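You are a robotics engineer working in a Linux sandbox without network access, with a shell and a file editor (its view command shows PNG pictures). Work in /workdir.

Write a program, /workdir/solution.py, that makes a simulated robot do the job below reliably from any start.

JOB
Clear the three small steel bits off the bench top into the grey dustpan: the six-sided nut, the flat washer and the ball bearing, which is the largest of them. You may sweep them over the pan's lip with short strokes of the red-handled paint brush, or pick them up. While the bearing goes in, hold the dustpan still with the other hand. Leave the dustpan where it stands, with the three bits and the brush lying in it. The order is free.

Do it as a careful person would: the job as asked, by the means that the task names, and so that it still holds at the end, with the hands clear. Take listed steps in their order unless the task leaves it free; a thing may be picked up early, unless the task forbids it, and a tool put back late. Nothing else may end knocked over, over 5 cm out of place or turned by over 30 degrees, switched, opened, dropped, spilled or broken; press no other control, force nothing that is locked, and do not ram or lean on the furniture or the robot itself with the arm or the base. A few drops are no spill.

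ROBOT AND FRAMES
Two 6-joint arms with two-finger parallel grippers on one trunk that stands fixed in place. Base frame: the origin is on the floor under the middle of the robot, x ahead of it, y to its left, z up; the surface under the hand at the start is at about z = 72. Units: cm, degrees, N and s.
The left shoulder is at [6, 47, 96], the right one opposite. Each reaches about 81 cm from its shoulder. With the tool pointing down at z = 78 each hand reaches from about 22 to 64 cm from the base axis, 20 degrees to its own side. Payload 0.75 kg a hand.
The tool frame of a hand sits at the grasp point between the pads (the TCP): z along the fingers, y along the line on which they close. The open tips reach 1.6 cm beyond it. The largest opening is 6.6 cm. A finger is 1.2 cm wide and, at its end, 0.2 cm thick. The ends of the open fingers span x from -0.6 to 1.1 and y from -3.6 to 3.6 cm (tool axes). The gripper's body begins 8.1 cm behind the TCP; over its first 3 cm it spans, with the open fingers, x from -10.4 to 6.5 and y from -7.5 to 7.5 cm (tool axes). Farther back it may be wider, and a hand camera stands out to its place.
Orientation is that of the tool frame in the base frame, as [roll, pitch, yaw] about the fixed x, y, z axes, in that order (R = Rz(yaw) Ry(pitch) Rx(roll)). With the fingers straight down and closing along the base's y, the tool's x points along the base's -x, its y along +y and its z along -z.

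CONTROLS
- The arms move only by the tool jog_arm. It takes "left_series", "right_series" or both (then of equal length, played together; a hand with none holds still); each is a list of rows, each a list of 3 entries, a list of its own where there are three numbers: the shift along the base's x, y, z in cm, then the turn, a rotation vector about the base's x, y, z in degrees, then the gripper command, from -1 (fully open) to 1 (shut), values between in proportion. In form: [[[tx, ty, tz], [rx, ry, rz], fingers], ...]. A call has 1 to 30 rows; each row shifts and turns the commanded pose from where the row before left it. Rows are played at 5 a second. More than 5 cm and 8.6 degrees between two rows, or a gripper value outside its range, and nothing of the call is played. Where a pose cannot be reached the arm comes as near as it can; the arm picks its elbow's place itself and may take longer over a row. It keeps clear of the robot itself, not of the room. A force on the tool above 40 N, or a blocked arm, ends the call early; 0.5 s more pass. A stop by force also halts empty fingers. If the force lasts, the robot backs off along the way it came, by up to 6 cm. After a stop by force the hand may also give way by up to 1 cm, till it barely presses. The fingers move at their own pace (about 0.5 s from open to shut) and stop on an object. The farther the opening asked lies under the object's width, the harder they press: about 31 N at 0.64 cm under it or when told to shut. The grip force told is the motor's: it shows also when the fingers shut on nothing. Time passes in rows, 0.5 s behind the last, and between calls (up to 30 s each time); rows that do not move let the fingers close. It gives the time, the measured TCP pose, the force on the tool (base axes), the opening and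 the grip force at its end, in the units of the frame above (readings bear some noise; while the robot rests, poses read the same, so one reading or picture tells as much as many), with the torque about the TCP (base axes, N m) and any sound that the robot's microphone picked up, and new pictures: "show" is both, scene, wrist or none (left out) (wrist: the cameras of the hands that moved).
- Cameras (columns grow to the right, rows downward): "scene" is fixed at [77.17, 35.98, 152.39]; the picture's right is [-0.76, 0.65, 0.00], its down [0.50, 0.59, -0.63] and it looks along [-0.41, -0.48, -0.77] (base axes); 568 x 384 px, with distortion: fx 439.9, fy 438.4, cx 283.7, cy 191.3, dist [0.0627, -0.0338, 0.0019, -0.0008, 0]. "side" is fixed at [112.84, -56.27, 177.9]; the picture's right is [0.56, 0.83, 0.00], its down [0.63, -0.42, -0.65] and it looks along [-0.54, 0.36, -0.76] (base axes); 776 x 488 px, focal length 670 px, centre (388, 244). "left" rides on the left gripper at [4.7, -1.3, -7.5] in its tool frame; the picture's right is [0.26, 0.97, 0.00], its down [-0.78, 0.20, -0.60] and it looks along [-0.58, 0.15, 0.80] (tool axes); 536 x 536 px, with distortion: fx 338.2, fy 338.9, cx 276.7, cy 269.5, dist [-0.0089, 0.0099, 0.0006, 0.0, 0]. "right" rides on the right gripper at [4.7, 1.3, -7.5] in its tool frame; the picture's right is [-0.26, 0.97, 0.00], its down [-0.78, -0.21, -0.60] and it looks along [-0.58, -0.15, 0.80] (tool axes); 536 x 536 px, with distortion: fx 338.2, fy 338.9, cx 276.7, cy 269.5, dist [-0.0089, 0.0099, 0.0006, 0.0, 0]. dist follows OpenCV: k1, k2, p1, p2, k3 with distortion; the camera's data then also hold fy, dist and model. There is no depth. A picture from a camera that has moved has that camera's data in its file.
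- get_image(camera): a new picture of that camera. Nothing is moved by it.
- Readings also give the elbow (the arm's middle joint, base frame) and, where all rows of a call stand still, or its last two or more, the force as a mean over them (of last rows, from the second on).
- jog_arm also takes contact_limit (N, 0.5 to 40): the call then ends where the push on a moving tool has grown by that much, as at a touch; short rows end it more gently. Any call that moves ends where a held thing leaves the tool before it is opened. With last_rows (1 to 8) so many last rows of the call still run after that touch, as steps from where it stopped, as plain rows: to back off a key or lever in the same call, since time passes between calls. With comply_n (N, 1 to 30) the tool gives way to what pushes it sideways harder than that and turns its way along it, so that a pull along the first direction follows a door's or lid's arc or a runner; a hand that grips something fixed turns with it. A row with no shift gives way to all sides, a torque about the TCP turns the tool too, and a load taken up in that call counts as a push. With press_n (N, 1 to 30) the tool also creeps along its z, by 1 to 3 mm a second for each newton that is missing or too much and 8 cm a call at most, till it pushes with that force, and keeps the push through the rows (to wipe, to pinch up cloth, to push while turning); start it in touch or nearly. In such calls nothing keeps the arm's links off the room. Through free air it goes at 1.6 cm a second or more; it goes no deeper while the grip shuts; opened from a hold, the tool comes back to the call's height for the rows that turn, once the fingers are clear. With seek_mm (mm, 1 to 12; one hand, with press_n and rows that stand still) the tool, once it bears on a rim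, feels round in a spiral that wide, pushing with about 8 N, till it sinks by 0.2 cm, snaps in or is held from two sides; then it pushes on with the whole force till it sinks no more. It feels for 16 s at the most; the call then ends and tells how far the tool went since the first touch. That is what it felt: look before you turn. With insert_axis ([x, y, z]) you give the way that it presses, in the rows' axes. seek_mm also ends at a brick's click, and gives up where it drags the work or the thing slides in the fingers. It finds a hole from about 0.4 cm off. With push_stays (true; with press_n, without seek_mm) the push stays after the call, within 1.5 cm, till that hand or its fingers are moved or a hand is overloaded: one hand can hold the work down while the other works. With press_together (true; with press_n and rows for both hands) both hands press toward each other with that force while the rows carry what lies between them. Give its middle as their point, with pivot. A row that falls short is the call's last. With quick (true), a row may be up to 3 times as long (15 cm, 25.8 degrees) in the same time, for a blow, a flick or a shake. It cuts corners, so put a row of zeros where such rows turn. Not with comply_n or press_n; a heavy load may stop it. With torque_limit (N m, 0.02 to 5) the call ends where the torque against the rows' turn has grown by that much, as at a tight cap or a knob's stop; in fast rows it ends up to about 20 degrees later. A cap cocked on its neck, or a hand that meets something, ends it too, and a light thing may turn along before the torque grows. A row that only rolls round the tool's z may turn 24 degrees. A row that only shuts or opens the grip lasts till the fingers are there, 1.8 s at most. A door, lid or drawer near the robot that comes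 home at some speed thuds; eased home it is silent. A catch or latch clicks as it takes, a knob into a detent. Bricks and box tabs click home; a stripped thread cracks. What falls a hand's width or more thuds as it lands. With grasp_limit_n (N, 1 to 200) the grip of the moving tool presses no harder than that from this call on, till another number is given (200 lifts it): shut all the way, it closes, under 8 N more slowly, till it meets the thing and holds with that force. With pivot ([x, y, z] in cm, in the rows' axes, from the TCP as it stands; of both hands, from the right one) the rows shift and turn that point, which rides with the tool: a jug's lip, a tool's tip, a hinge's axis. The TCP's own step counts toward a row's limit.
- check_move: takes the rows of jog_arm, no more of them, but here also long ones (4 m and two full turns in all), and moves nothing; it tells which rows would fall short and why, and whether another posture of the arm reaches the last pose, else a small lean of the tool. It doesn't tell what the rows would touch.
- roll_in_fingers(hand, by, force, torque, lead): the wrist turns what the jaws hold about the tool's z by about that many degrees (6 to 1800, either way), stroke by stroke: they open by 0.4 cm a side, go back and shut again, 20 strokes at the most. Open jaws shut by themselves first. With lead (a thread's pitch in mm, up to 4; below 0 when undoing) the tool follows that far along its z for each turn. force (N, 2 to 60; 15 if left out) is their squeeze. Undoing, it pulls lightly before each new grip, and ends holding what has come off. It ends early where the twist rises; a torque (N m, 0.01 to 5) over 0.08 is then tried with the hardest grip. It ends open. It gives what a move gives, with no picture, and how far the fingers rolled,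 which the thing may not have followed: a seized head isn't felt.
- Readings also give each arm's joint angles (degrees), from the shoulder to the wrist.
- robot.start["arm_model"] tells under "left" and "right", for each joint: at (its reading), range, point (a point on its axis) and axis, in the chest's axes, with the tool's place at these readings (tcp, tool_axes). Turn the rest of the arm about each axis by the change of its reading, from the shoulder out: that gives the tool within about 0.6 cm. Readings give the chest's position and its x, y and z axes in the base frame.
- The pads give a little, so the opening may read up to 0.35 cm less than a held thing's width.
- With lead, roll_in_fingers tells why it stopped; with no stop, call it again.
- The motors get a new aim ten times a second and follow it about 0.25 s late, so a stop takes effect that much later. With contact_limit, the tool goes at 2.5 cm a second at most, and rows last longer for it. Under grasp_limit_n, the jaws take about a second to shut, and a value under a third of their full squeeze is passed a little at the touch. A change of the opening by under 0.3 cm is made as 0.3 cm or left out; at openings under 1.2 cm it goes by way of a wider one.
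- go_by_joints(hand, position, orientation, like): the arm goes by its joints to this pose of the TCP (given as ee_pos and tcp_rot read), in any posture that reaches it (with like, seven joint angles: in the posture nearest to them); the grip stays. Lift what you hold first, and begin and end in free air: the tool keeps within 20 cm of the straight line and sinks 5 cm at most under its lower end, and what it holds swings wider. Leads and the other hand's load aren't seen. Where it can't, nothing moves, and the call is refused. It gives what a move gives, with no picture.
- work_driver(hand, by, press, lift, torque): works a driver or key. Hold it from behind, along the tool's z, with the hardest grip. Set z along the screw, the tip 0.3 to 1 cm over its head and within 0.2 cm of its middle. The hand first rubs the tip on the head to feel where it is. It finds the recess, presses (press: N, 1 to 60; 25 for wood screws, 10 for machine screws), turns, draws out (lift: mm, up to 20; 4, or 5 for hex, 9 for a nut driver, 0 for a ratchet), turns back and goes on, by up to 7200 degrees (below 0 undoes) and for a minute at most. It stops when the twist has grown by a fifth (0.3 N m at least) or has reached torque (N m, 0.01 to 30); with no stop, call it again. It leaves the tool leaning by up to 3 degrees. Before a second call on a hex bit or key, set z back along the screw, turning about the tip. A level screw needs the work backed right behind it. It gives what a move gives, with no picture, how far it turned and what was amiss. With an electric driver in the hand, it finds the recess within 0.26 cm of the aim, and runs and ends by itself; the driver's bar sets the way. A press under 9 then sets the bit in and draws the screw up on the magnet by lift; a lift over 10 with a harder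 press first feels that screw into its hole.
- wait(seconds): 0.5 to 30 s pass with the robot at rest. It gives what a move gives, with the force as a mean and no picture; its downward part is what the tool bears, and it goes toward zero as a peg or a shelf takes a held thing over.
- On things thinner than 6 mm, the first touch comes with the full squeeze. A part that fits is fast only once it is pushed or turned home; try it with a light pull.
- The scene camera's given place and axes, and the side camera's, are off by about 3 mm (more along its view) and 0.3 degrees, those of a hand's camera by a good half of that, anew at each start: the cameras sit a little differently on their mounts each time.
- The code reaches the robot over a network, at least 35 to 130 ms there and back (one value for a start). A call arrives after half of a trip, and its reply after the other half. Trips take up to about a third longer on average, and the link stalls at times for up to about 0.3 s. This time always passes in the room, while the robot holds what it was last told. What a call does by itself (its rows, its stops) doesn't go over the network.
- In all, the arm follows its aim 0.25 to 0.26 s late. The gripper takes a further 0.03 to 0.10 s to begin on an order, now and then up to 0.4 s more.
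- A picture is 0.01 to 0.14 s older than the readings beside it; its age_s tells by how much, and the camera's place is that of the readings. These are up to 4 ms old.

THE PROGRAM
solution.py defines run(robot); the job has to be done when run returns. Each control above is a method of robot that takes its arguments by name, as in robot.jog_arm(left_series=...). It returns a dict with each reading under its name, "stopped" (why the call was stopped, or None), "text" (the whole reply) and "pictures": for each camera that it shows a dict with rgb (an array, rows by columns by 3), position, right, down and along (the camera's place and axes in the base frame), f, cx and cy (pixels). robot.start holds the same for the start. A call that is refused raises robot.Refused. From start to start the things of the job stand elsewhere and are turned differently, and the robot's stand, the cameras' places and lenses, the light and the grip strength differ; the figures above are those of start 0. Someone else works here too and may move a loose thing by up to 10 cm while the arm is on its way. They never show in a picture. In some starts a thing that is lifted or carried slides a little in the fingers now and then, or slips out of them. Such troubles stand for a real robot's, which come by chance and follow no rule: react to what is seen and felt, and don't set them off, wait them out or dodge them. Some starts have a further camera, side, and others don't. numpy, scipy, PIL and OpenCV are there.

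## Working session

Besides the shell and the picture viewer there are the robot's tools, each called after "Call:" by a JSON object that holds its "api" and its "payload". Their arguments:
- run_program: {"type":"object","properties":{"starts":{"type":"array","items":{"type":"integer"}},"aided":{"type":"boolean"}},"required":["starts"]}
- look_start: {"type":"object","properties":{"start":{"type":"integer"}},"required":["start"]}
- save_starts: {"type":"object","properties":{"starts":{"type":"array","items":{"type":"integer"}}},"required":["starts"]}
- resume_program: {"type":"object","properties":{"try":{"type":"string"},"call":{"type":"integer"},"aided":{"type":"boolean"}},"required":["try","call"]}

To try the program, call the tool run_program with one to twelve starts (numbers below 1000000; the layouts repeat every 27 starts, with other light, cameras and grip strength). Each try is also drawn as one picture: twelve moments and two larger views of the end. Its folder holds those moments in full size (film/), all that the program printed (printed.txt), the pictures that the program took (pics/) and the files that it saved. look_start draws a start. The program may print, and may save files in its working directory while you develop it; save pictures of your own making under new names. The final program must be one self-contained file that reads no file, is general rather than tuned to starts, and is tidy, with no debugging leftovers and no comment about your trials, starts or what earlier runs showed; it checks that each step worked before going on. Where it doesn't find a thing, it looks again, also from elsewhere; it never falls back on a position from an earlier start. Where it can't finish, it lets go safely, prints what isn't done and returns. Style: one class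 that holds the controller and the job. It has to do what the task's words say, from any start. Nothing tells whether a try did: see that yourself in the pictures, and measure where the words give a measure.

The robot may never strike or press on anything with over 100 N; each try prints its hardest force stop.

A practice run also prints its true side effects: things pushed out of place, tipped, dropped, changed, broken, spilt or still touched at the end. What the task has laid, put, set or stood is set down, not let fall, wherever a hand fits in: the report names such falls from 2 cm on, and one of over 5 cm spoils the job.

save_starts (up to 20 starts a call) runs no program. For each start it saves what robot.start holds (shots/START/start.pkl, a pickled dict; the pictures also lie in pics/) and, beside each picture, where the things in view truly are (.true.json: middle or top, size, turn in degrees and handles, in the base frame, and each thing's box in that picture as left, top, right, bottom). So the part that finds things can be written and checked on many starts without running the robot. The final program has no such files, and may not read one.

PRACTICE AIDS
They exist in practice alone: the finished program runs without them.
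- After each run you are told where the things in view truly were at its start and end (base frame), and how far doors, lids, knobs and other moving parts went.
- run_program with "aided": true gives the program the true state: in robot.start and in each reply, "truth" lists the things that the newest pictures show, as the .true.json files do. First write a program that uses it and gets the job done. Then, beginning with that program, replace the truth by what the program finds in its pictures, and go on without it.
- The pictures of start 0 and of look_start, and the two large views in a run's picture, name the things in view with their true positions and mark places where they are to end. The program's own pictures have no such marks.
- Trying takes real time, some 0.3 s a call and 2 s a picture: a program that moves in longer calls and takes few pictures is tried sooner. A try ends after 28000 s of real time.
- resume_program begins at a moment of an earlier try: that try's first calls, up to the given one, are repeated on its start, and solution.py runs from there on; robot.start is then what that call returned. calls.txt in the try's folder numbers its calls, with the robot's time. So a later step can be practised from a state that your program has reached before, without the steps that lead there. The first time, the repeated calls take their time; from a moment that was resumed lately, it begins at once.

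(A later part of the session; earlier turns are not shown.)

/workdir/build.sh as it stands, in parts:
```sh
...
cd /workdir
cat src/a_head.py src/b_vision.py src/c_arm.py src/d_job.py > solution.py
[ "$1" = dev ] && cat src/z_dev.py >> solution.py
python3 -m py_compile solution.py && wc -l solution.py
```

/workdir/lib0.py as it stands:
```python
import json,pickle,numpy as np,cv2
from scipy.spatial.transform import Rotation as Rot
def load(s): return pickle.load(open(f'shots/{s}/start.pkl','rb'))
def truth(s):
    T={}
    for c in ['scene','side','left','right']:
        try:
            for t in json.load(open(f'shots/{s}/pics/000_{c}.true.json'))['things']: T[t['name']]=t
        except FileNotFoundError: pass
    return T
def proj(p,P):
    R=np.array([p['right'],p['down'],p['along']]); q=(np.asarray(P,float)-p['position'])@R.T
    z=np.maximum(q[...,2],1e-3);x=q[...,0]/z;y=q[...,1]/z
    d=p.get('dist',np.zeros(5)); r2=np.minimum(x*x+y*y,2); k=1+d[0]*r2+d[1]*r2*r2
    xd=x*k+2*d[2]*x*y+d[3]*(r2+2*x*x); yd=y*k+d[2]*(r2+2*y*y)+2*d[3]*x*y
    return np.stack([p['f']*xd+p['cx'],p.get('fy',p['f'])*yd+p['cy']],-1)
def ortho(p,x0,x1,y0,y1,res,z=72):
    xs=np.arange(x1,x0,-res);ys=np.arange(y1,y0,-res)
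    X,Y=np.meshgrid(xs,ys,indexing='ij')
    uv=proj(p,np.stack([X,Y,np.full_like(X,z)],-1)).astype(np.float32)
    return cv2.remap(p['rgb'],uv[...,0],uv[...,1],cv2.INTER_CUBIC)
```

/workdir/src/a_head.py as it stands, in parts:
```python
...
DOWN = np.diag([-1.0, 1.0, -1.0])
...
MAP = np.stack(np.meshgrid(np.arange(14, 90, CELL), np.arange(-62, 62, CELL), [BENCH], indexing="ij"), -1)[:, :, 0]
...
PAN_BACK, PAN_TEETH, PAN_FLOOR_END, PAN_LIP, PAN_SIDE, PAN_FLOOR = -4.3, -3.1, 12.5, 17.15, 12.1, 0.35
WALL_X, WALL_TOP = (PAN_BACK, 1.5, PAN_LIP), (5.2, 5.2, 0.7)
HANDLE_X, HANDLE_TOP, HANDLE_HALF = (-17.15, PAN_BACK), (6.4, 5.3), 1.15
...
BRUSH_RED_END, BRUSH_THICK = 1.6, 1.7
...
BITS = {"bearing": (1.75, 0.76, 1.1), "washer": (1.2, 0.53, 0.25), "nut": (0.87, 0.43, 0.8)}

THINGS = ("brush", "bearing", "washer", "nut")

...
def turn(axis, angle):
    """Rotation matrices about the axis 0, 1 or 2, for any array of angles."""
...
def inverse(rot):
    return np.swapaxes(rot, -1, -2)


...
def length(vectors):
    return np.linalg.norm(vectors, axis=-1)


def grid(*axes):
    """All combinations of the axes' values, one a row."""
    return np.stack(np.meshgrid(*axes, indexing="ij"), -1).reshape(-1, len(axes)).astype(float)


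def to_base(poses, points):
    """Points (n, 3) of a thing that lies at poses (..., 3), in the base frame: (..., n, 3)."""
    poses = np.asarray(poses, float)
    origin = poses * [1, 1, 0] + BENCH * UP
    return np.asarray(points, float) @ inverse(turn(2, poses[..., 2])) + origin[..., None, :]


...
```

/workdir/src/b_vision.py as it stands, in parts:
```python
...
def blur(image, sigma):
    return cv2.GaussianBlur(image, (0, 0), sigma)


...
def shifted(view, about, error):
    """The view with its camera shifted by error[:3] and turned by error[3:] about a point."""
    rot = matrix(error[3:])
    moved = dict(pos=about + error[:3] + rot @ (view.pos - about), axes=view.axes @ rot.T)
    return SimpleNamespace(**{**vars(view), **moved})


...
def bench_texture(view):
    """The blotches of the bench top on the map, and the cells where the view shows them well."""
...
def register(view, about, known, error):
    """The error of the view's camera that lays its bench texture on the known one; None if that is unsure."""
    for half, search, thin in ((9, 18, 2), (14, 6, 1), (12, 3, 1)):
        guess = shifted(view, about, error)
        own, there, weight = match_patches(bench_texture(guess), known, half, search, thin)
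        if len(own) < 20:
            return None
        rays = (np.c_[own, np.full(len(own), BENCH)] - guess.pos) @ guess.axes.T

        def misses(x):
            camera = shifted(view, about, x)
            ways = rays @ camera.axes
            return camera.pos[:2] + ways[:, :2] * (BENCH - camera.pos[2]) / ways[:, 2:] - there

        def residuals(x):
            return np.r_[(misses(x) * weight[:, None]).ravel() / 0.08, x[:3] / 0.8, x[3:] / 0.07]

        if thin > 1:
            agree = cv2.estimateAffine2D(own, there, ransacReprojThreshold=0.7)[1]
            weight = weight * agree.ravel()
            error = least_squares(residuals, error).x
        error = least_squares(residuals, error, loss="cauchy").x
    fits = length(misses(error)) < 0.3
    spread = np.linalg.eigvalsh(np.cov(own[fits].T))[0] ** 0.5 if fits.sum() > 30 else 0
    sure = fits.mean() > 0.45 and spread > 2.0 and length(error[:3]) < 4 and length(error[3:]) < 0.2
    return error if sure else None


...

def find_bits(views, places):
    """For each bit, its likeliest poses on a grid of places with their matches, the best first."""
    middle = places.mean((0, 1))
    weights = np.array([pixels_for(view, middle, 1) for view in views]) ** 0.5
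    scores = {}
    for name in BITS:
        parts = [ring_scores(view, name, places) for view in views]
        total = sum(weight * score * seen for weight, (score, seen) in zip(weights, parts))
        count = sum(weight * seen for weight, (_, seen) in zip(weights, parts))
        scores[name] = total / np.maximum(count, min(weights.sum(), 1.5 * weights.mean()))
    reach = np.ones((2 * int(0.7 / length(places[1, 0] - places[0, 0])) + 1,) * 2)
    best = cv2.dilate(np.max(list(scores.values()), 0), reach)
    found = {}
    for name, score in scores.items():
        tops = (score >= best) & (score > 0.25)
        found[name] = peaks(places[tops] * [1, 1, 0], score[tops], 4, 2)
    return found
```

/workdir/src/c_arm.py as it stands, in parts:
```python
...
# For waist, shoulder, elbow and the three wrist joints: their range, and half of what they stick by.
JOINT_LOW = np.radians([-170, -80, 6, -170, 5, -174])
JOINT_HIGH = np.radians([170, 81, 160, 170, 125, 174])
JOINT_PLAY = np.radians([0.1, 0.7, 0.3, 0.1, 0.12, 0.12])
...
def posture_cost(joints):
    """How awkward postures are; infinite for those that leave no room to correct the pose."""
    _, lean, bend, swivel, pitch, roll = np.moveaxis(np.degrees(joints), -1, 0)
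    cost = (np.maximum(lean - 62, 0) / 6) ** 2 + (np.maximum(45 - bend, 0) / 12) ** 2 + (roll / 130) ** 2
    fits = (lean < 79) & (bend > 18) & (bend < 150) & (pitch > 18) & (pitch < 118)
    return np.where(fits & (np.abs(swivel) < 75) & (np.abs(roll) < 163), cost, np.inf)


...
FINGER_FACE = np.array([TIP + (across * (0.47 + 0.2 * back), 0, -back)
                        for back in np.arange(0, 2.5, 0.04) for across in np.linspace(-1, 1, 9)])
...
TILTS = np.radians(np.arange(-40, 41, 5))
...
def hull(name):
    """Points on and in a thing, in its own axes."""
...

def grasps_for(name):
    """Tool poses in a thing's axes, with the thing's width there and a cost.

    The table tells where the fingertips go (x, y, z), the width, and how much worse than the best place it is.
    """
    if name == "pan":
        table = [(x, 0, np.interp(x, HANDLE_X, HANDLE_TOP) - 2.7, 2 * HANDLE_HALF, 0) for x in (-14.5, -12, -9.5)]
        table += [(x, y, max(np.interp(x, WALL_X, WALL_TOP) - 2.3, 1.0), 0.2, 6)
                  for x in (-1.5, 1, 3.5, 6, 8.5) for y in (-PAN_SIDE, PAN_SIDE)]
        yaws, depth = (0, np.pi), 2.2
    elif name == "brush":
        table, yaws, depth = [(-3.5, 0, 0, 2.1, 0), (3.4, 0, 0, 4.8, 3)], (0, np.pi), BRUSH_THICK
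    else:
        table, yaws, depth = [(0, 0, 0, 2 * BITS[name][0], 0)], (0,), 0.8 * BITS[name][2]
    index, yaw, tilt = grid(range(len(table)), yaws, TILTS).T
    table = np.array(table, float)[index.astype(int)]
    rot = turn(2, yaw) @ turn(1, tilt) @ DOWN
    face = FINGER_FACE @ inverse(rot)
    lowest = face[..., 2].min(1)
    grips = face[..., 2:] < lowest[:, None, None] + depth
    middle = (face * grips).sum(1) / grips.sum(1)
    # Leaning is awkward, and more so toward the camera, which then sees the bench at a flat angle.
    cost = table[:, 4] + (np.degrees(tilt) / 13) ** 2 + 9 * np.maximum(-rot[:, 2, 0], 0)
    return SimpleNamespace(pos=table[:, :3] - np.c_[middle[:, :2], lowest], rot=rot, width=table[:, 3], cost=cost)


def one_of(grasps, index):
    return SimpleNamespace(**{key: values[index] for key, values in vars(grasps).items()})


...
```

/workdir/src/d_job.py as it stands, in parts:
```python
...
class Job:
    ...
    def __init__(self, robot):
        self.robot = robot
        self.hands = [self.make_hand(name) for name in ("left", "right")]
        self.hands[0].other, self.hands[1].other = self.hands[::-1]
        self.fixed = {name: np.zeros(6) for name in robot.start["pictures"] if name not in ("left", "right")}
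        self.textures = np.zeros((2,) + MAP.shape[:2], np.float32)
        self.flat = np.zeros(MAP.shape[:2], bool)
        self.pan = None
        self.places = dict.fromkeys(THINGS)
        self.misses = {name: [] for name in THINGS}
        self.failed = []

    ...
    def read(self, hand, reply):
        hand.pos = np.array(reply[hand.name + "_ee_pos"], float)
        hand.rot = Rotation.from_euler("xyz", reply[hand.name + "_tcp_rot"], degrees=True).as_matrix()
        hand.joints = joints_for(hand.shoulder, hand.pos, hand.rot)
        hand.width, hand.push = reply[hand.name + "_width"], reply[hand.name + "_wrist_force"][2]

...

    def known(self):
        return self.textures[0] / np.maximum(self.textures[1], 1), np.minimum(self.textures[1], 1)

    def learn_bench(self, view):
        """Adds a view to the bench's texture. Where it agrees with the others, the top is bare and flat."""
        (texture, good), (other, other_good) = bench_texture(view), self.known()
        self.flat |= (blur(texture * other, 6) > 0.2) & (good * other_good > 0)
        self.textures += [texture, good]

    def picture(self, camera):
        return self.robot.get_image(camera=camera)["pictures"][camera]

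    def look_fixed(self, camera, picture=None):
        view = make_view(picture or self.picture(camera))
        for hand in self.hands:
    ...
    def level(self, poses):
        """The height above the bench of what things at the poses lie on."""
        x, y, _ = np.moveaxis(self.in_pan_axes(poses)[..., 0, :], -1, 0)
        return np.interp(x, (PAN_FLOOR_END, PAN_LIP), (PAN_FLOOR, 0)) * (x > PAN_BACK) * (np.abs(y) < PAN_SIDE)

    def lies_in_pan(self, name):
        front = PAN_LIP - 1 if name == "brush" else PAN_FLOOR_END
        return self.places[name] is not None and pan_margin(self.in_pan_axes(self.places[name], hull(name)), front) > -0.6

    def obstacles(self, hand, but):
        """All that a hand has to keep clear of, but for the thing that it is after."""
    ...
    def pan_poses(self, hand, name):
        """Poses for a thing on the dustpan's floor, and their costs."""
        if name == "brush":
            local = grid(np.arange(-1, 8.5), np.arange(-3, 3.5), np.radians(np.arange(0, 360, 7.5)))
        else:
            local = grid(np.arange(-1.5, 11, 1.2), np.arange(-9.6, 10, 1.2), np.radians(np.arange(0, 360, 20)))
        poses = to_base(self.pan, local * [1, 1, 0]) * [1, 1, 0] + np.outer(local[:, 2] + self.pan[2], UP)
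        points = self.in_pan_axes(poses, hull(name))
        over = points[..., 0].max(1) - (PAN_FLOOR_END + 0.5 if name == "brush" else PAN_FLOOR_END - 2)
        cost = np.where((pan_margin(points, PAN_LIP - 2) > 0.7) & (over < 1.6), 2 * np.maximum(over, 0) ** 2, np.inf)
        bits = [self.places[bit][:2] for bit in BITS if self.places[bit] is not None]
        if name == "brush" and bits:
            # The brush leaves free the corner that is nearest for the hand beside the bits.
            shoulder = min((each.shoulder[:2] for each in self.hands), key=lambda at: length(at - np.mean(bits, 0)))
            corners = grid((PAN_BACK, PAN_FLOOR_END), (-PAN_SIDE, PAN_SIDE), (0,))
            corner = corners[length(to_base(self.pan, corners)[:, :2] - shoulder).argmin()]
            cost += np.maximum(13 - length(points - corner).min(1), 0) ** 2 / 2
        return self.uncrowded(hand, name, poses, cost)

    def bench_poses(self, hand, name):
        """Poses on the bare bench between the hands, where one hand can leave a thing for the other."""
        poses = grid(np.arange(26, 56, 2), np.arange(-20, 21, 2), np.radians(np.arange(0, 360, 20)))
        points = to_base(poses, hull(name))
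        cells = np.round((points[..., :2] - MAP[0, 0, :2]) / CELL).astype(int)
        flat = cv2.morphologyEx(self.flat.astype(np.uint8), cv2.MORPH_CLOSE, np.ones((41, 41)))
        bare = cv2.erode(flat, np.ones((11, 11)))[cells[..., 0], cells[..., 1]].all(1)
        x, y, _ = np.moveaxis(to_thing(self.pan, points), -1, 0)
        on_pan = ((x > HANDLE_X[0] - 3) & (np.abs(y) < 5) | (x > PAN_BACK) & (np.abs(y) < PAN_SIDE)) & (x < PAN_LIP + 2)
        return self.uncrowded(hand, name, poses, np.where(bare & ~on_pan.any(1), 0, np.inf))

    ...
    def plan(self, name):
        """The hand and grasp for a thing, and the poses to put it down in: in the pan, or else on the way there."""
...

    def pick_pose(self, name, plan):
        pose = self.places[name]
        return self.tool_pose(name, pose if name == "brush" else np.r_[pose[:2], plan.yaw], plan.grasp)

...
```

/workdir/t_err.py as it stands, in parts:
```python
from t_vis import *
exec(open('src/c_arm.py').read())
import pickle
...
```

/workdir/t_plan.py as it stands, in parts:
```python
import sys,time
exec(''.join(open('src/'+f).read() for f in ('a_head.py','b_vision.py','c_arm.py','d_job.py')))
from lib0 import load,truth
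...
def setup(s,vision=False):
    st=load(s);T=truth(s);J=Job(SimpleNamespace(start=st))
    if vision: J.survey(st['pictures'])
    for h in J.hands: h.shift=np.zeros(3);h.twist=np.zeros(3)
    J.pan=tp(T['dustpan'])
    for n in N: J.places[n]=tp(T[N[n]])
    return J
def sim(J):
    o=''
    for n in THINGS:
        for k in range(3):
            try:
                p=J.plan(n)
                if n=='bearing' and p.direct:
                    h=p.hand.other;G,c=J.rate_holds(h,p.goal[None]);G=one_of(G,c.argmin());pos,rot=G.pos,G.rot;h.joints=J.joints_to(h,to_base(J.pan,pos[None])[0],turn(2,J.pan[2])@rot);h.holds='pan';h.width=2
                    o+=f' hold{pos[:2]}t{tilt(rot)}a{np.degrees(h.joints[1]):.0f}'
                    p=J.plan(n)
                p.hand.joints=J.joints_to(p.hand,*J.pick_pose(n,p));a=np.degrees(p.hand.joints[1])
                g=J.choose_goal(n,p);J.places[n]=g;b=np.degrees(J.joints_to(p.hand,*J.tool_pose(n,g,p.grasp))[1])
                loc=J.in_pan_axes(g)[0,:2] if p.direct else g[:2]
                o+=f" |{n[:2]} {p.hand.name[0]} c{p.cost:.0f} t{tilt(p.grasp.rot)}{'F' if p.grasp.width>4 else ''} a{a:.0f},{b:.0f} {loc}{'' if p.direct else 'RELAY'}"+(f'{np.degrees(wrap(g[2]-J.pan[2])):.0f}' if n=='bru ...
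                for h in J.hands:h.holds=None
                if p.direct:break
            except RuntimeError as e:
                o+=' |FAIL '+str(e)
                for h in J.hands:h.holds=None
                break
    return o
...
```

View /workdir/v/a.png

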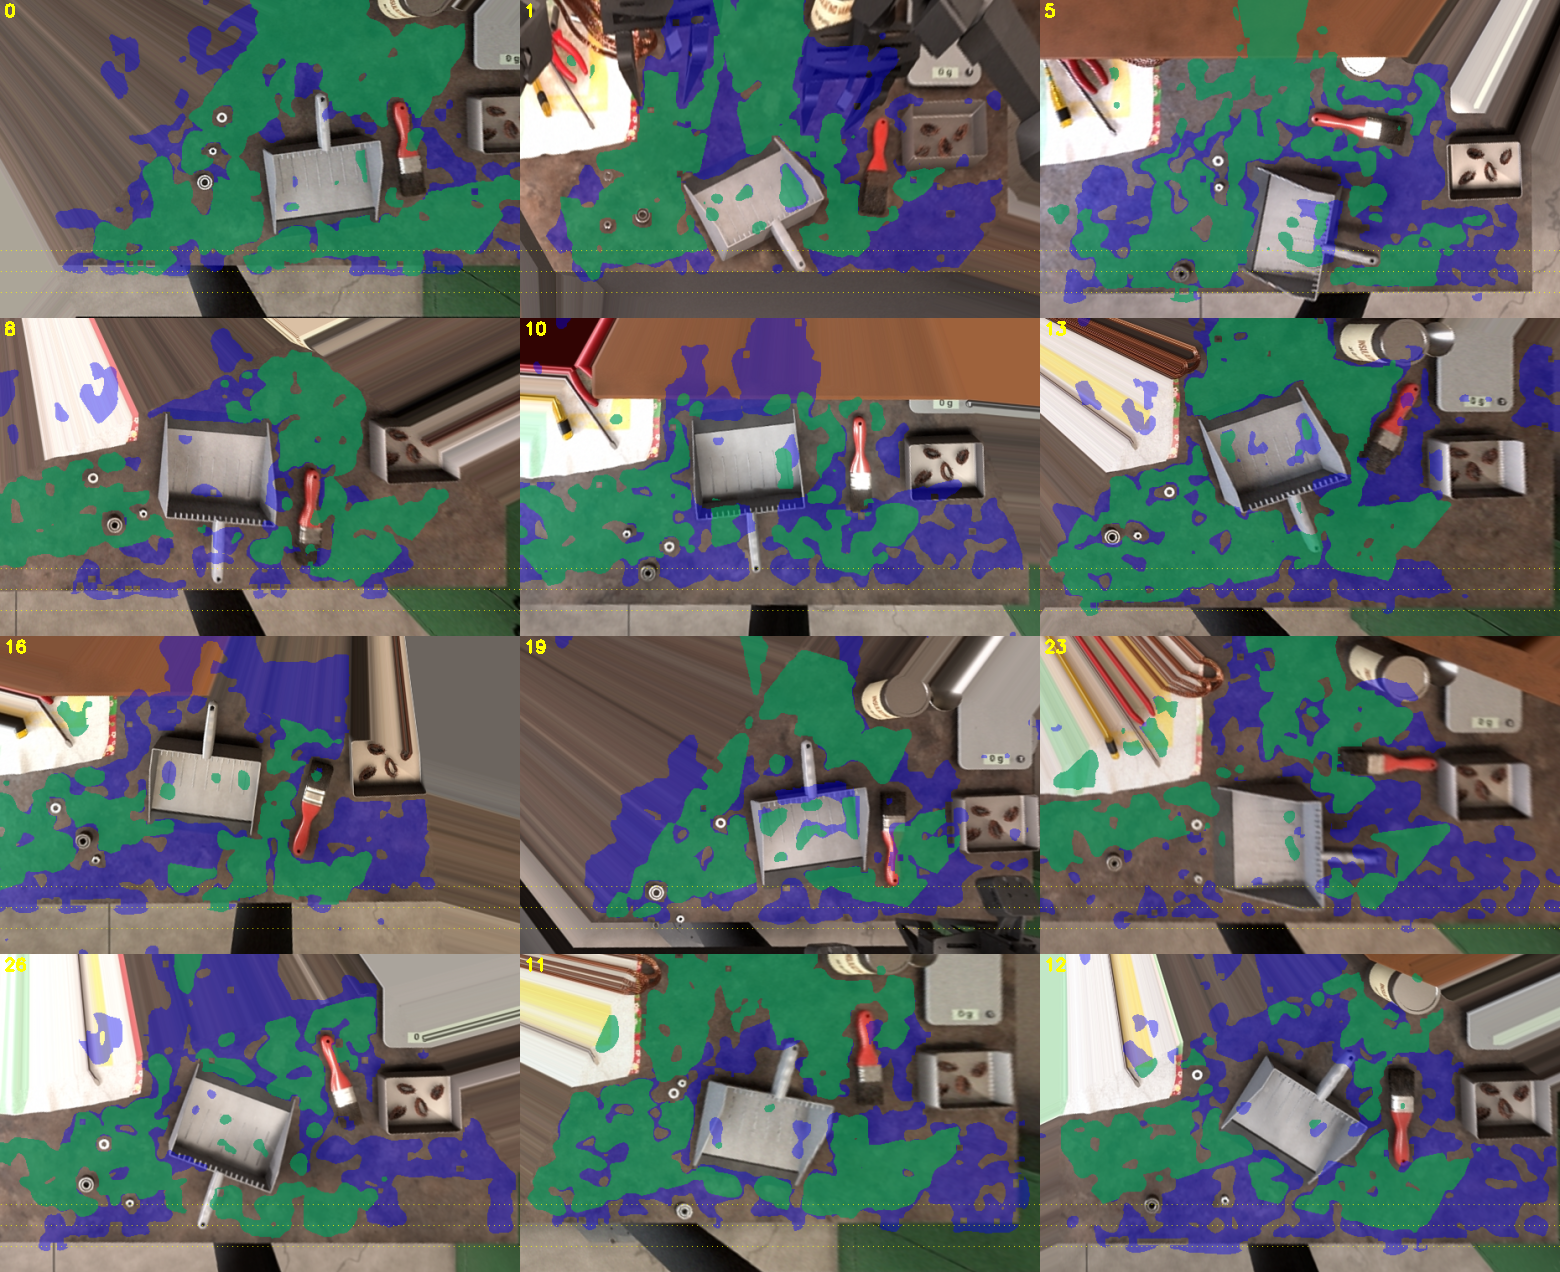

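```bash
cd /workdir && cp -r src src_v1 && python3 - <<'EOF'
import re
def sub(path, old, new, count=1):
    s=open(path).read()
    assert s.count(old)>=1, (path, old)
    open(path,'w').write(s.replace(old,new) if count==0 else s.replace(old,new,count))
c='src/c_arm.py'
sub(c,'''JOINT_LOW = np.radians([-170, -80, 6, -170, 5, -174])
JOINT_HIGH = np.radians([170, 81, 160, 170, 125, 174])''','''JOINT_LOW = np.radians([-170, -80, 6, -170, 5, -171])
JOINT_HIGH = np.radians([170, 81, 160, 170, 125, 171])''')
sub(c,'(np.abs(roll) < 163)','(np.abs(roll) < 160)')
s=open(c).read()
a=s.index('def grasps_for');b=s.index('def one_of')
s=s[:a]+'''def grasps_for(name):
    """Tool poses in a thing's axes, with the thing's width there and a cost.

    The table tells where the fingertips go (x, y, z, yaw), the width, and how much worse than the best place it is.
    """
    if name == "pan":
        handle = [(x, 0, np.interp(x, HANDLE_X, HANDLE_TOP) - 2.7, 0, 2 * HANDLE_HALF, 0) for x in (-14.5, -12, -9.5)]
        sides = [(x, y, max(np.interp(x, WALL_X, WALL_TOP) - 2.3, 0.9), 0, 0.2, max(6, x - 3))
                 for x in (-1.5, 1, 3.5, 6, 8.5, 11, 13) for y in (-PAN_SIDE, PAN_SIDE)]
        back = [((PAN_BACK + PAN_TEETH) / 2, y, WALL_TOP[0] - 2, np.pi / 2, PAN_TEETH - PAN_BACK, 10)
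                for y in (-8.5, -6.5, 6.5, 8.5)]
        table, yaws, depth = handle + sides + back, (0, np.pi), 2.2
    elif name == "brush":
        table, yaws, depth = [(-3.5, 0, 0, 0, 2.1, 0), (3.4, 0, 0, 0, 4.8, 3)], (0, np.pi), BRUSH_THICK
    else:
        table, yaws, depth = [(0, 0, 0, 0, 2 * BITS[name][0], 0)], (0,), 0.8 * BITS[name][2]
    index, yaw, tilt = grid(range(len(table)), yaws, TILTS).T
    table = np.array(table, float)[index.astype(int)]
    rot = turn(2, yaw + table[:, 3]) @ turn(1, tilt) @ DOWN
    face = FINGER_FACE @ inverse(rot)
    lowest = face[..., 2].min(1)
    grips = face[..., 2:] < lowest[:, None, None] + depth
    middle = (face * grips).sum(1) / grips.sum(1)
    # Leaning is awkward, and more so toward the camera, which then sees the bench at a flat angle.
    cost = table[:, 5] + (np.degrees(tilt) / 13) ** 2 + 9 * np.maximum(-rot[:, 2, 0], 0)
    return SimpleNamespace(pos=table[:, :3] - np.c_[middle[:, :2], lowest], rot=rot, width=table[:, 4], cost=cost)


'''+s[b:]
open(c,'w').write(s)

v='src/b_vision.py'
sub(v,'''    for half, search, thin in ((9, 18, 2), (14, 6, 1), (12, 3, 1)):
        guess = shifted(view, about, error)''','''    expected = error
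    for half, search, thin in ((9, 18, 2), (14, 6, 1), (12, 3, 1)):
        guess = shifted(view, about, error)''')
sub(v,'''return np.r_[(misses(x) * weight[:, None]).ravel() / 0.08, x[:3] / 0.8, x[3:] / 0.07]''','''return np.r_[(misses(x) * weight[:, None]).ravel() / 0.08, (x - expected) / np.repeat([0.6, 0.05], 3)]''')
sub(v,"seen\n\n\n\ndef find_bits","seen\n\n\ndef find_bits")

d='src/d_job.py'
sub(d,'''        self.textures = np.zeros((2,) + MAP.shape[:2], np.float32)
''','''        self.textures = []
''')
s=open(d).read()
a=s.index('    def known(self)');b=s.index('    def picture(self')
s=s[:a]+'''    def known(self):
        """The bench's texture as the mean of all views so far, and the cells where it is known."""
        texture, good = (sum(entry[i] for entry in self.textures) for i in (0, 1))
        return texture / np.maximum(good, 1), np.minimum(good, 1)

    def learn_bench(self, view):
        """Adds a view to the bench's texture. Where views from two places agree, the top is bare and flat."""
        texture, good = bench_texture(view)
        for other, other_good, place in self.textures:
            if length(place - view.pos) > 20:
                self.flat |= (blur(texture * other, 6) > 0.25) & (good * other_good > 0)
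        self.textures.append((texture, good, view.pos))

'''+s[b:]
open(d,'w').write(s)
sub(d,"bare = cv2.erode(flat, np.ones((11, 11)))","bare = cv2.erode(flat, np.ones((25, 25)))")
EOF
cat > t_rand.py <<'EOF'
from t_plan import *
import copy
rng=np.random.default_rng(int(sys.argv[2]))
for s in eval(sys.argv[1]):
    J0=setup(s,True);pan0=J0.pan.copy();pl0={k:v.copy() for k,v in J0.places.items()}
    for k in range(int(sys.argv[3])):
        J=J0
        while True:
            sh=rng.uniform(-4,4,2)*[0.5,1] if k else np.zeros(2)
            J.pan=pan0+np.r_[sh+rng.uniform(-2.5,2.5,2),np.radians(rng.uniform(-15,15))]*(k>0)
            for n in N: J.places[n]=pl0[n]+np.r_[sh+rng.uniform(-2.5,2.5,2),np.radians(rng.uniform(-15,15))]*(k>0)
            ok=all(J.obstacles(J.hands[0],n).query(to_base(J.places[n],hull(n)))[0].min()>1.5 and J.level(J.places[n][None])[0]==0 and J.places[n][0]>22 for n in N)
            if ok or k==0:break
        head=f'{s}.{k} pan{np.r_[J.pan[:2],np.degrees(J.pan[2])]}'
        o=sim(J)
        import re
        cs=[int(x) for x in re.findall(r' c(\d+) ',o)]
        flag='FAIL' if 'FAIL' in o else 'high' if max(cs)>=30 else 'ok'
        print(flag,head,o,flush=True)
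EOF
(python3 t_rand.py "range(0,27,2)" 1 5 > v/r1.txt &  python3 t_rand.py "range(1,27,2)" 2 5 > v/r2.txt; wait); cat v/r1.txt v/r2.txt | cut -d' ' -f1 | sort | uniq -c; grep -h "^FAIL" v/r1.txt v/r2.txt | cut -c1-260;  grep -h " \(8\|16\|18\|22\|26\)\.0 " v/r1.txt | cut -c1-260
```

```text
      6 FAIL
     18 high
    111 ok
FAIL 16.0 pan[ 59.9  11.6 172. ]  |br r c28 t-5 a64,65 [34.  4.]RELAY-92 |br l c17 t0 a66,76 [7. 1.]-128 |FAIL no hand can take the bearing to the dustpan |wa l c0 t0 a50,65 [ 9.3 -6. ] |nu l c2 t10 a42,64 [ 9.3 -9.6]
FAIL 16.1 pan[ 60.1  13.4 167.2]  |br r c24 t-5 a62,65 [34.  4.]RELAY-87 |br l c13 t0 a66,72 [7. 1.]-128 |FAIL no hand can take the bearing to the dustpan |wa l c0 t0 a49,64 [ 9.3 -6. ] |nu l c2 t10 a38,63 [ 9.3 -9.6]
FAIL 16.2 pan[ 60.5  10.9 161.4]  |br r c26 t0 a61,63 [34. -6.]RELAY119 |br l c15 t10 a64,73 [7. 1.]-128 |FAIL no hand can take the bearing to the dustpan |wa l c1 t0 a50,68 [ 9.3 -6. ] |nu l c3 t10 a40,67 [ 9.3 -9.6]
FAIL 16.4 pan[ 59.3  14.2 174.7]  |br r c24 t10 a68,64 [34.  6.]RELAY-95 |br l c10 t0 a63,76 [ 5. -1.]60 |FAIL no hand can take the bearing to the dustpan |wa l c0 t0 a56,62 [ 9.3 -6. ] |nu l c2 t5 a39,63 [ 6.9 -8.4]
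FAIL 5.1 pan[36.1 -8.6 88.9]  |FAIL no hand can take the brush to the dustpan hold[-14.1   0. ]t0a39 |be l c0 t0 a40,64 [8.1 7.2] |wa l c2 t-5 a69,64 [9.3 1.2] |nu l c2 t-5 a63,69 [4.5 4.8]
FAIL 13.3 pan[51.8  8.1 28.7]  |FAIL no hand can take the brush to the dustpan hold[-14.9   0. ]t10a65 |be l c1 t0 a38,67 [4.5 8.4] |wa l c2 t5 a55,68 [-0.3  6. ] |nu l c3 t10 a44,66 [9.3 7.2]
high 8.0 pan[51.1 11.5 -5. ]  |br r c31 t0 a67,64 [34. -6.]RELAY-95 |br l c20 t20 a63,76 [6. 0.]-90 hold[-3.7 -9. ]t25a73 |be l c2 t-5 a42,66 [0.9 4.8] |wa l c5 t10 a61,69 [ 0.9 -1.2] |nu l c9 t20 a61,73 [10.5  7.2]
FAIL 16.0 pan[ 59.9  11.6 172. ]  |br r c28 t-5 a64,65 [34.  4.]RELAY-92 |br l c17 t0 a66,76 [7. 1.]-128 |FAIL no hand can take the bearing to the dustpan |wa l c0 t0 a50,65 [ 9.3 -6. ] |nu l c2 t10 a42,64 [ 9.3 -9.6]
ok 18.0 pan[ 43.6  -2.  -87. ]  |br r c1 t0 a50,59 [ 6. -1.]120 |be l c16 t15 a40,66 [28.  4.]RELAY hold[-14.9   0. ]t10a52 |be r c2 t5 a67,62 [ 3.3 -6. ] |wa l c13 t15 a56,72 [ 0.9 -2.4] |nu l c10 t5 a59,70 [-0.3 -7.2]
ok 22.0 pan[ 44.1  -1.7 -81. ]  |br r c1 t0 a54,61 [ 6. -1.]120 |be l c13 t0 a46,62 [28.  0.]RELAY hold[-14.9   0. ]t5a52 |be r c1 t0 a62,61 [ 3.3 -7.2] |wa l c10 t15 a58,72 [ 0.9 -2.4] |nu l c12 t5 a57,72 [-0.3 -6. ]
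ok 26.0 pan[ 44.7   9.6 -20. ]  |br r c21 t30F a59,75 [6. 0.]-120 hold[  0.6 -12.1]t10a68 |be l c1 t-5 a34,64 [3.3 6. ] |wa l c2 t5 a48,68 [-0.3  1.2] |nu l c4 t5 a37,65 [-0.3  6. ]
```

```bash
cd /workdir && cat > sub.py <<'EOF'
def sub(path, old, new):
    s=open(path).read()
    assert s.count(old)==1, (path, s.count(old), old)
    open(path,'w').write(s.replace(old,new))
def between(path, start, end, new):
    s=open(path).read()
    a=s.index(start);b=s.index(end,a) if end else len(s)
    open(path,'w').write(s[:a]+new+s[b:])
A,B,C,D,Z=('src/'+f for f in ('a_head.py','b_vision.py','c_arm.py','d_job.py','z_dev.py'))
EOF
python3 - <<'EOF'
from sub import *
sub(C,'''        table, yaws, depth = [(-3.5, 0, 0, 0, 2.1, 0), (3.4, 0, 0, 0, 4.8, 3)], (0, np.pi), BRUSH_THICK''',
'''        table = [(-3.5, 0, 0, 0, 2.1, 0), (3.4, 0, 0, 0, 4.8, 3), (-8.2, 0, 0, 0, 3.1, 8)]
        yaws, depth = (0, np.pi), BRUSH_THICK''')
sub(A,'THINGS = ("brush", "bearing", "washer", "nut")','THINGS = ("bearing", "brush", "washer", "nut")')
sub(D,'''        self.pan = None
''','''        self.pan = self.brush_goal = None
''')
sub(D,'''            cost += np.maximum(13 - length(points - corner).min(1), 0) ** 2 / 2
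''','''            cost += np.maximum(13 - length(points - corner).min(1), 0) ** 2 / 2
        if name != "brush" and self.brush_goal is not None and not self.lies_in_pan("brush"):
            gap = cKDTree(to_base(self.brush_goal, hull("brush"))[:, :2]).query(poses[:, :2])[0] - BITS[name][0]
            cost += np.clip(2.5 - gap, 0, 2) ** 2 * 4
''')
sub(D,'''    def pick_pose(self, name, plan):''','''    def price(self, name):
        try:
            return self.plan(name).cost
        except RuntimeError:
            return np.inf

    def order(self):
        """Keeps a place in the pan for the brush. It goes in before the bearing if it's more in the way outside."""
        lying = self.places["brush"]
        if lying is None or self.places["bearing"] is None or np.isinf(self.price("brush")):
            return THINGS
        for _ in range(2):
            if not self.lies_in_pan("brush"):
                self.places["brush"] = self.brush_goal = self.plan("brush").goal
        after = self.price("bearing")
        self.places["brush"] = lying
        return THINGS if self.price("bearing") < after + 3 else (THINGS[1], THINGS[0], *THINGS[2:])

    def pick_pose(self, name, plan):''')
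sub('t_plan.py',"    for n in THINGS:\n        for k in range(3):","    J.brush_goal=None\n    for n in J.order():\n        for k in range(3):")
EOF
(python3 t_rand.py "range(0,27,2)" 1 5 > v/r1.txt &  python3 t_rand.py "range(1,27,2)" 2 5 > v/r2.txt; wait); cat v/r1.txt v/r2.txt | cut -d' ' -f1 | sort | uniq -c; grep -h "^FAIL" v/r1.txt v/r2.txt | cut -c1-260;  grep -h "^[a-z]* [0-9]*\.0 " v/r1.txt v/r2.txt | sed 's/pan\[[^]]*\]//; s/|wa.*//' | cut -c1-200
```

```text
      4 FAIL
     19 high
    112 ok
FAIL 16.1 pan[ 60.1  13.4 167.2]  |br r c24 t-5 a62,65 [34.  4.]RELAY-87 |br l c13 t0 a66,72 [7. 1.]-128 |FAIL no hand can take the bearing to the dustpan |wa l c0 t0 a49,64 [ 9.3 -6. ] |nu l c2 t10 a38,63 [ 9.3 -9.6]
FAIL 16.4 pan[ 59.3  14.2 174.7]  |br r c24 t10 a68,64 [34.  6.]RELAY-95 |br l c10 t0 a63,76 [ 5. -1.]60 |FAIL no hand can take the bearing to the dustpan |wa l c0 t0 a56,62 [ 9.3 -6. ] |nu l c2 t5 a39,63 [ 6.9 -8.4]
FAIL 5.1 pan[36.1 -8.6 88.9]  hold[-14.1   0. ]t0a39 |be l c0 t0 a40,64 [8.1 7.2] |FAIL no hand can take the brush to the dustpan |wa l c2 t-5 a69,64 [9.3 1.2] |nu l c2 t-5 a63,69 [4.5 4.8]
FAIL 13.3 pan[51.8  8.1 28.7]  hold[-14.9   0. ]t10a65 |be l c1 t0 a38,67 [4.5 8.4] |FAIL no hand can take the brush to the dustpan |wa l c2 t5 a55,68 [-0.3  6. ] |nu l c3 t10 a44,66 [9.3 7.2]
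ok 0.0   hold[ 0.6 12.1]t5a60 |be l c11 t25 a61,75 [ 9.3 -6. ] |br r c4 t-5 a62,65 [5. 0.]60 
ok 2.0   hold[-14.9   0. ]t5a44 |be l c13 t-15 a53,73 [3.3 8.4] |br r c7 t10 a67,73 [ 5. -1.]60 
ok 4.0   hold[-14.9   0. ]t5a43 |be l c7 t10 a45,68 [3.3 8.4] |br r c3 t0 a66,63 [ 5. -1.]60 
high 6.0   hold[-14.9   0. ]t5a62 |be l c5 t20 a52,69 [4.5 7.2] |br r c36 t40F a61,78 [ 7. -1.]-128 
high 8.0   hold[-3.7 -9. ]t25a73 |be l c2 t-5 a42,66 [0.9 4.8] |br r c31 t0 a67,59 [ 34. -10.]RELAY-95 |br l c21 t25 a68,77 [8. 0.]-83 
high 10.0   hold[-15.   0.]t20a69 |be l c4 t-5 a33,71 [0.9 4.8] |br r c33 t0F a66,44 [ 32. -16.]RELAY-87 |br l c20 t30 a70,77 [ 8. -0.]-90 
ok 12.0   hold[ 0.6 12.1]t0a70 |be l c3 t10 a37,68 [ 9.3 -7.2] |br r c14 t25 a50,71 [6. 1.]-120 
ok 14.0   hold[ 0.6 12.1]t5a60 |be l c2 t15 a40,59 [ 8.1 -8.4] |br r c6 t0 a48,63 [6. 1.]-120 
ok 16.0   hold[13.5 12.1]t25a78 |be l c1 t0 a42,64 [ 9.3 -7.2] |br r c28 t-5 a64,65 [34.  4.]RELAY-92 |br l c17 t0 a66,76 [7. 1.]-128 
ok 18.0   |be l c16 t15 a40,66 [28.  4.]RELAY hold[-14.9   0. ]t5a53 |be r c2 t10 a65,63 [ 3.3 -7.2] |br r c1 t0 a50,58 [ 7. -1.]120 
ok 20.0   hold[-14.9   0. ]t0a41 |be l c0 t0 a37,61 [8.1 6. ] |br r c5 t0 a46,62 [5. 0.]-60 
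ok 22.0   |be l c13 t0 a46,62 [28.  0.]RELAY hold[-14.9   0. ]t5a52 |be r c1 t5 a63,62 [ 3.3 -7.2] |br r c1 t0 a54,60 [ 7. -1.]120 
ok 24.0   hold[ 0.6 12.1]t5a54 |be l c0 t0 a39,60 [ 8.1 -8.4] |br r c4 t0 a45,64 [ 5. -0.]60 
ok 26.0   hold[  0.6 -12.1]t10a68 |be l c2 t5 a37,68 [2.1 4.8] |br r c21 t30F a59,75 [6. 0.]-120 
ok 1.0   hold[-14.9   0. ]t0a52 |be l c1 t5 a42,56 [0.9 4.8] |br r c10 t10 a70,75 [ 5. -1.]60 
ok 3.0   hold[-14.9   0. ]t5a54 |be l c0 t0 a33,59 [3.3 7.2] |br r c10 t25 a69,68 [ 6. -1.]60 
ok 5.0   hold[-14.1   0. ]t0a41 |be l c0 t0 a34,56 [8.1 7.2] |br r c22 t20F a76,62 [ 7. -2.]128 
ok 7.0   hold[-14.9   0. ]t5a44 |be l c4 t0 a37,70 [3.3 8.4] |br r c4 t-5 a54,70 [ 5. -1.]60 
ok 9.0   hold[ 0.6 12.1]t5a60 |be l c0 t0 a40,59 [ 8.1 -8.4] |br r c7 t0 a55,66 [6. 1.]-120 
ok 11.0   hold[ 8.9 12.1]t10a67 |be l c0 t0 a38,62 [ 8.1 -6. ] |br r c18 t30F a67,69 [5. 1.]52 
high 13.0   hold[-15.   0.]t20a66 |be l c6 t10 a42,71 [2.1 4.8] |br r c40 t25F a76,64 [38. -8.]RELAY-58 |br l c16 t30 a63,75 [8. 0.]-90 
ok 15.0   hold[-12.4   0. ]t5a51 |be l c4 t0 a54,67 [3.3 8.4] |br r c1 t0 a54,61 [ 5. -1.]60 
ok 17.0   hold[-14.9   0. ]t5a62 |be l c1 t0 a38,66 [3.3 7.2] |br r c15 t25 a42,77 [ 6. -1.]60 
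ok 19.0   hold[ 0.6 12.1]t0a58 |be l c2 t5 a36,65 [ 8.1 -8.4] |br r c6 t10 a48,67 [5. 0.]60 
ok 21.0   hold[ 0.6 12.1]t5a55 |be l c1 t10 a38,60 [ 8.1 -8.4] |br r c5 t-5 a50,68 [5. 0.]60 
ok 23.0   hold[-14.1   0. ]t0a58 |be l c0 t0 a36,52 [8.1 7.2] |br r c16 t20 a73,72 [5. 1.]-60 
ok 25.0   hold[-14.9   0. ]t5a41 |be l c6 t-5 a46,71 [3.3 8.4] |br r c3 t0 a53,64 [ 5. -1.]60 
```

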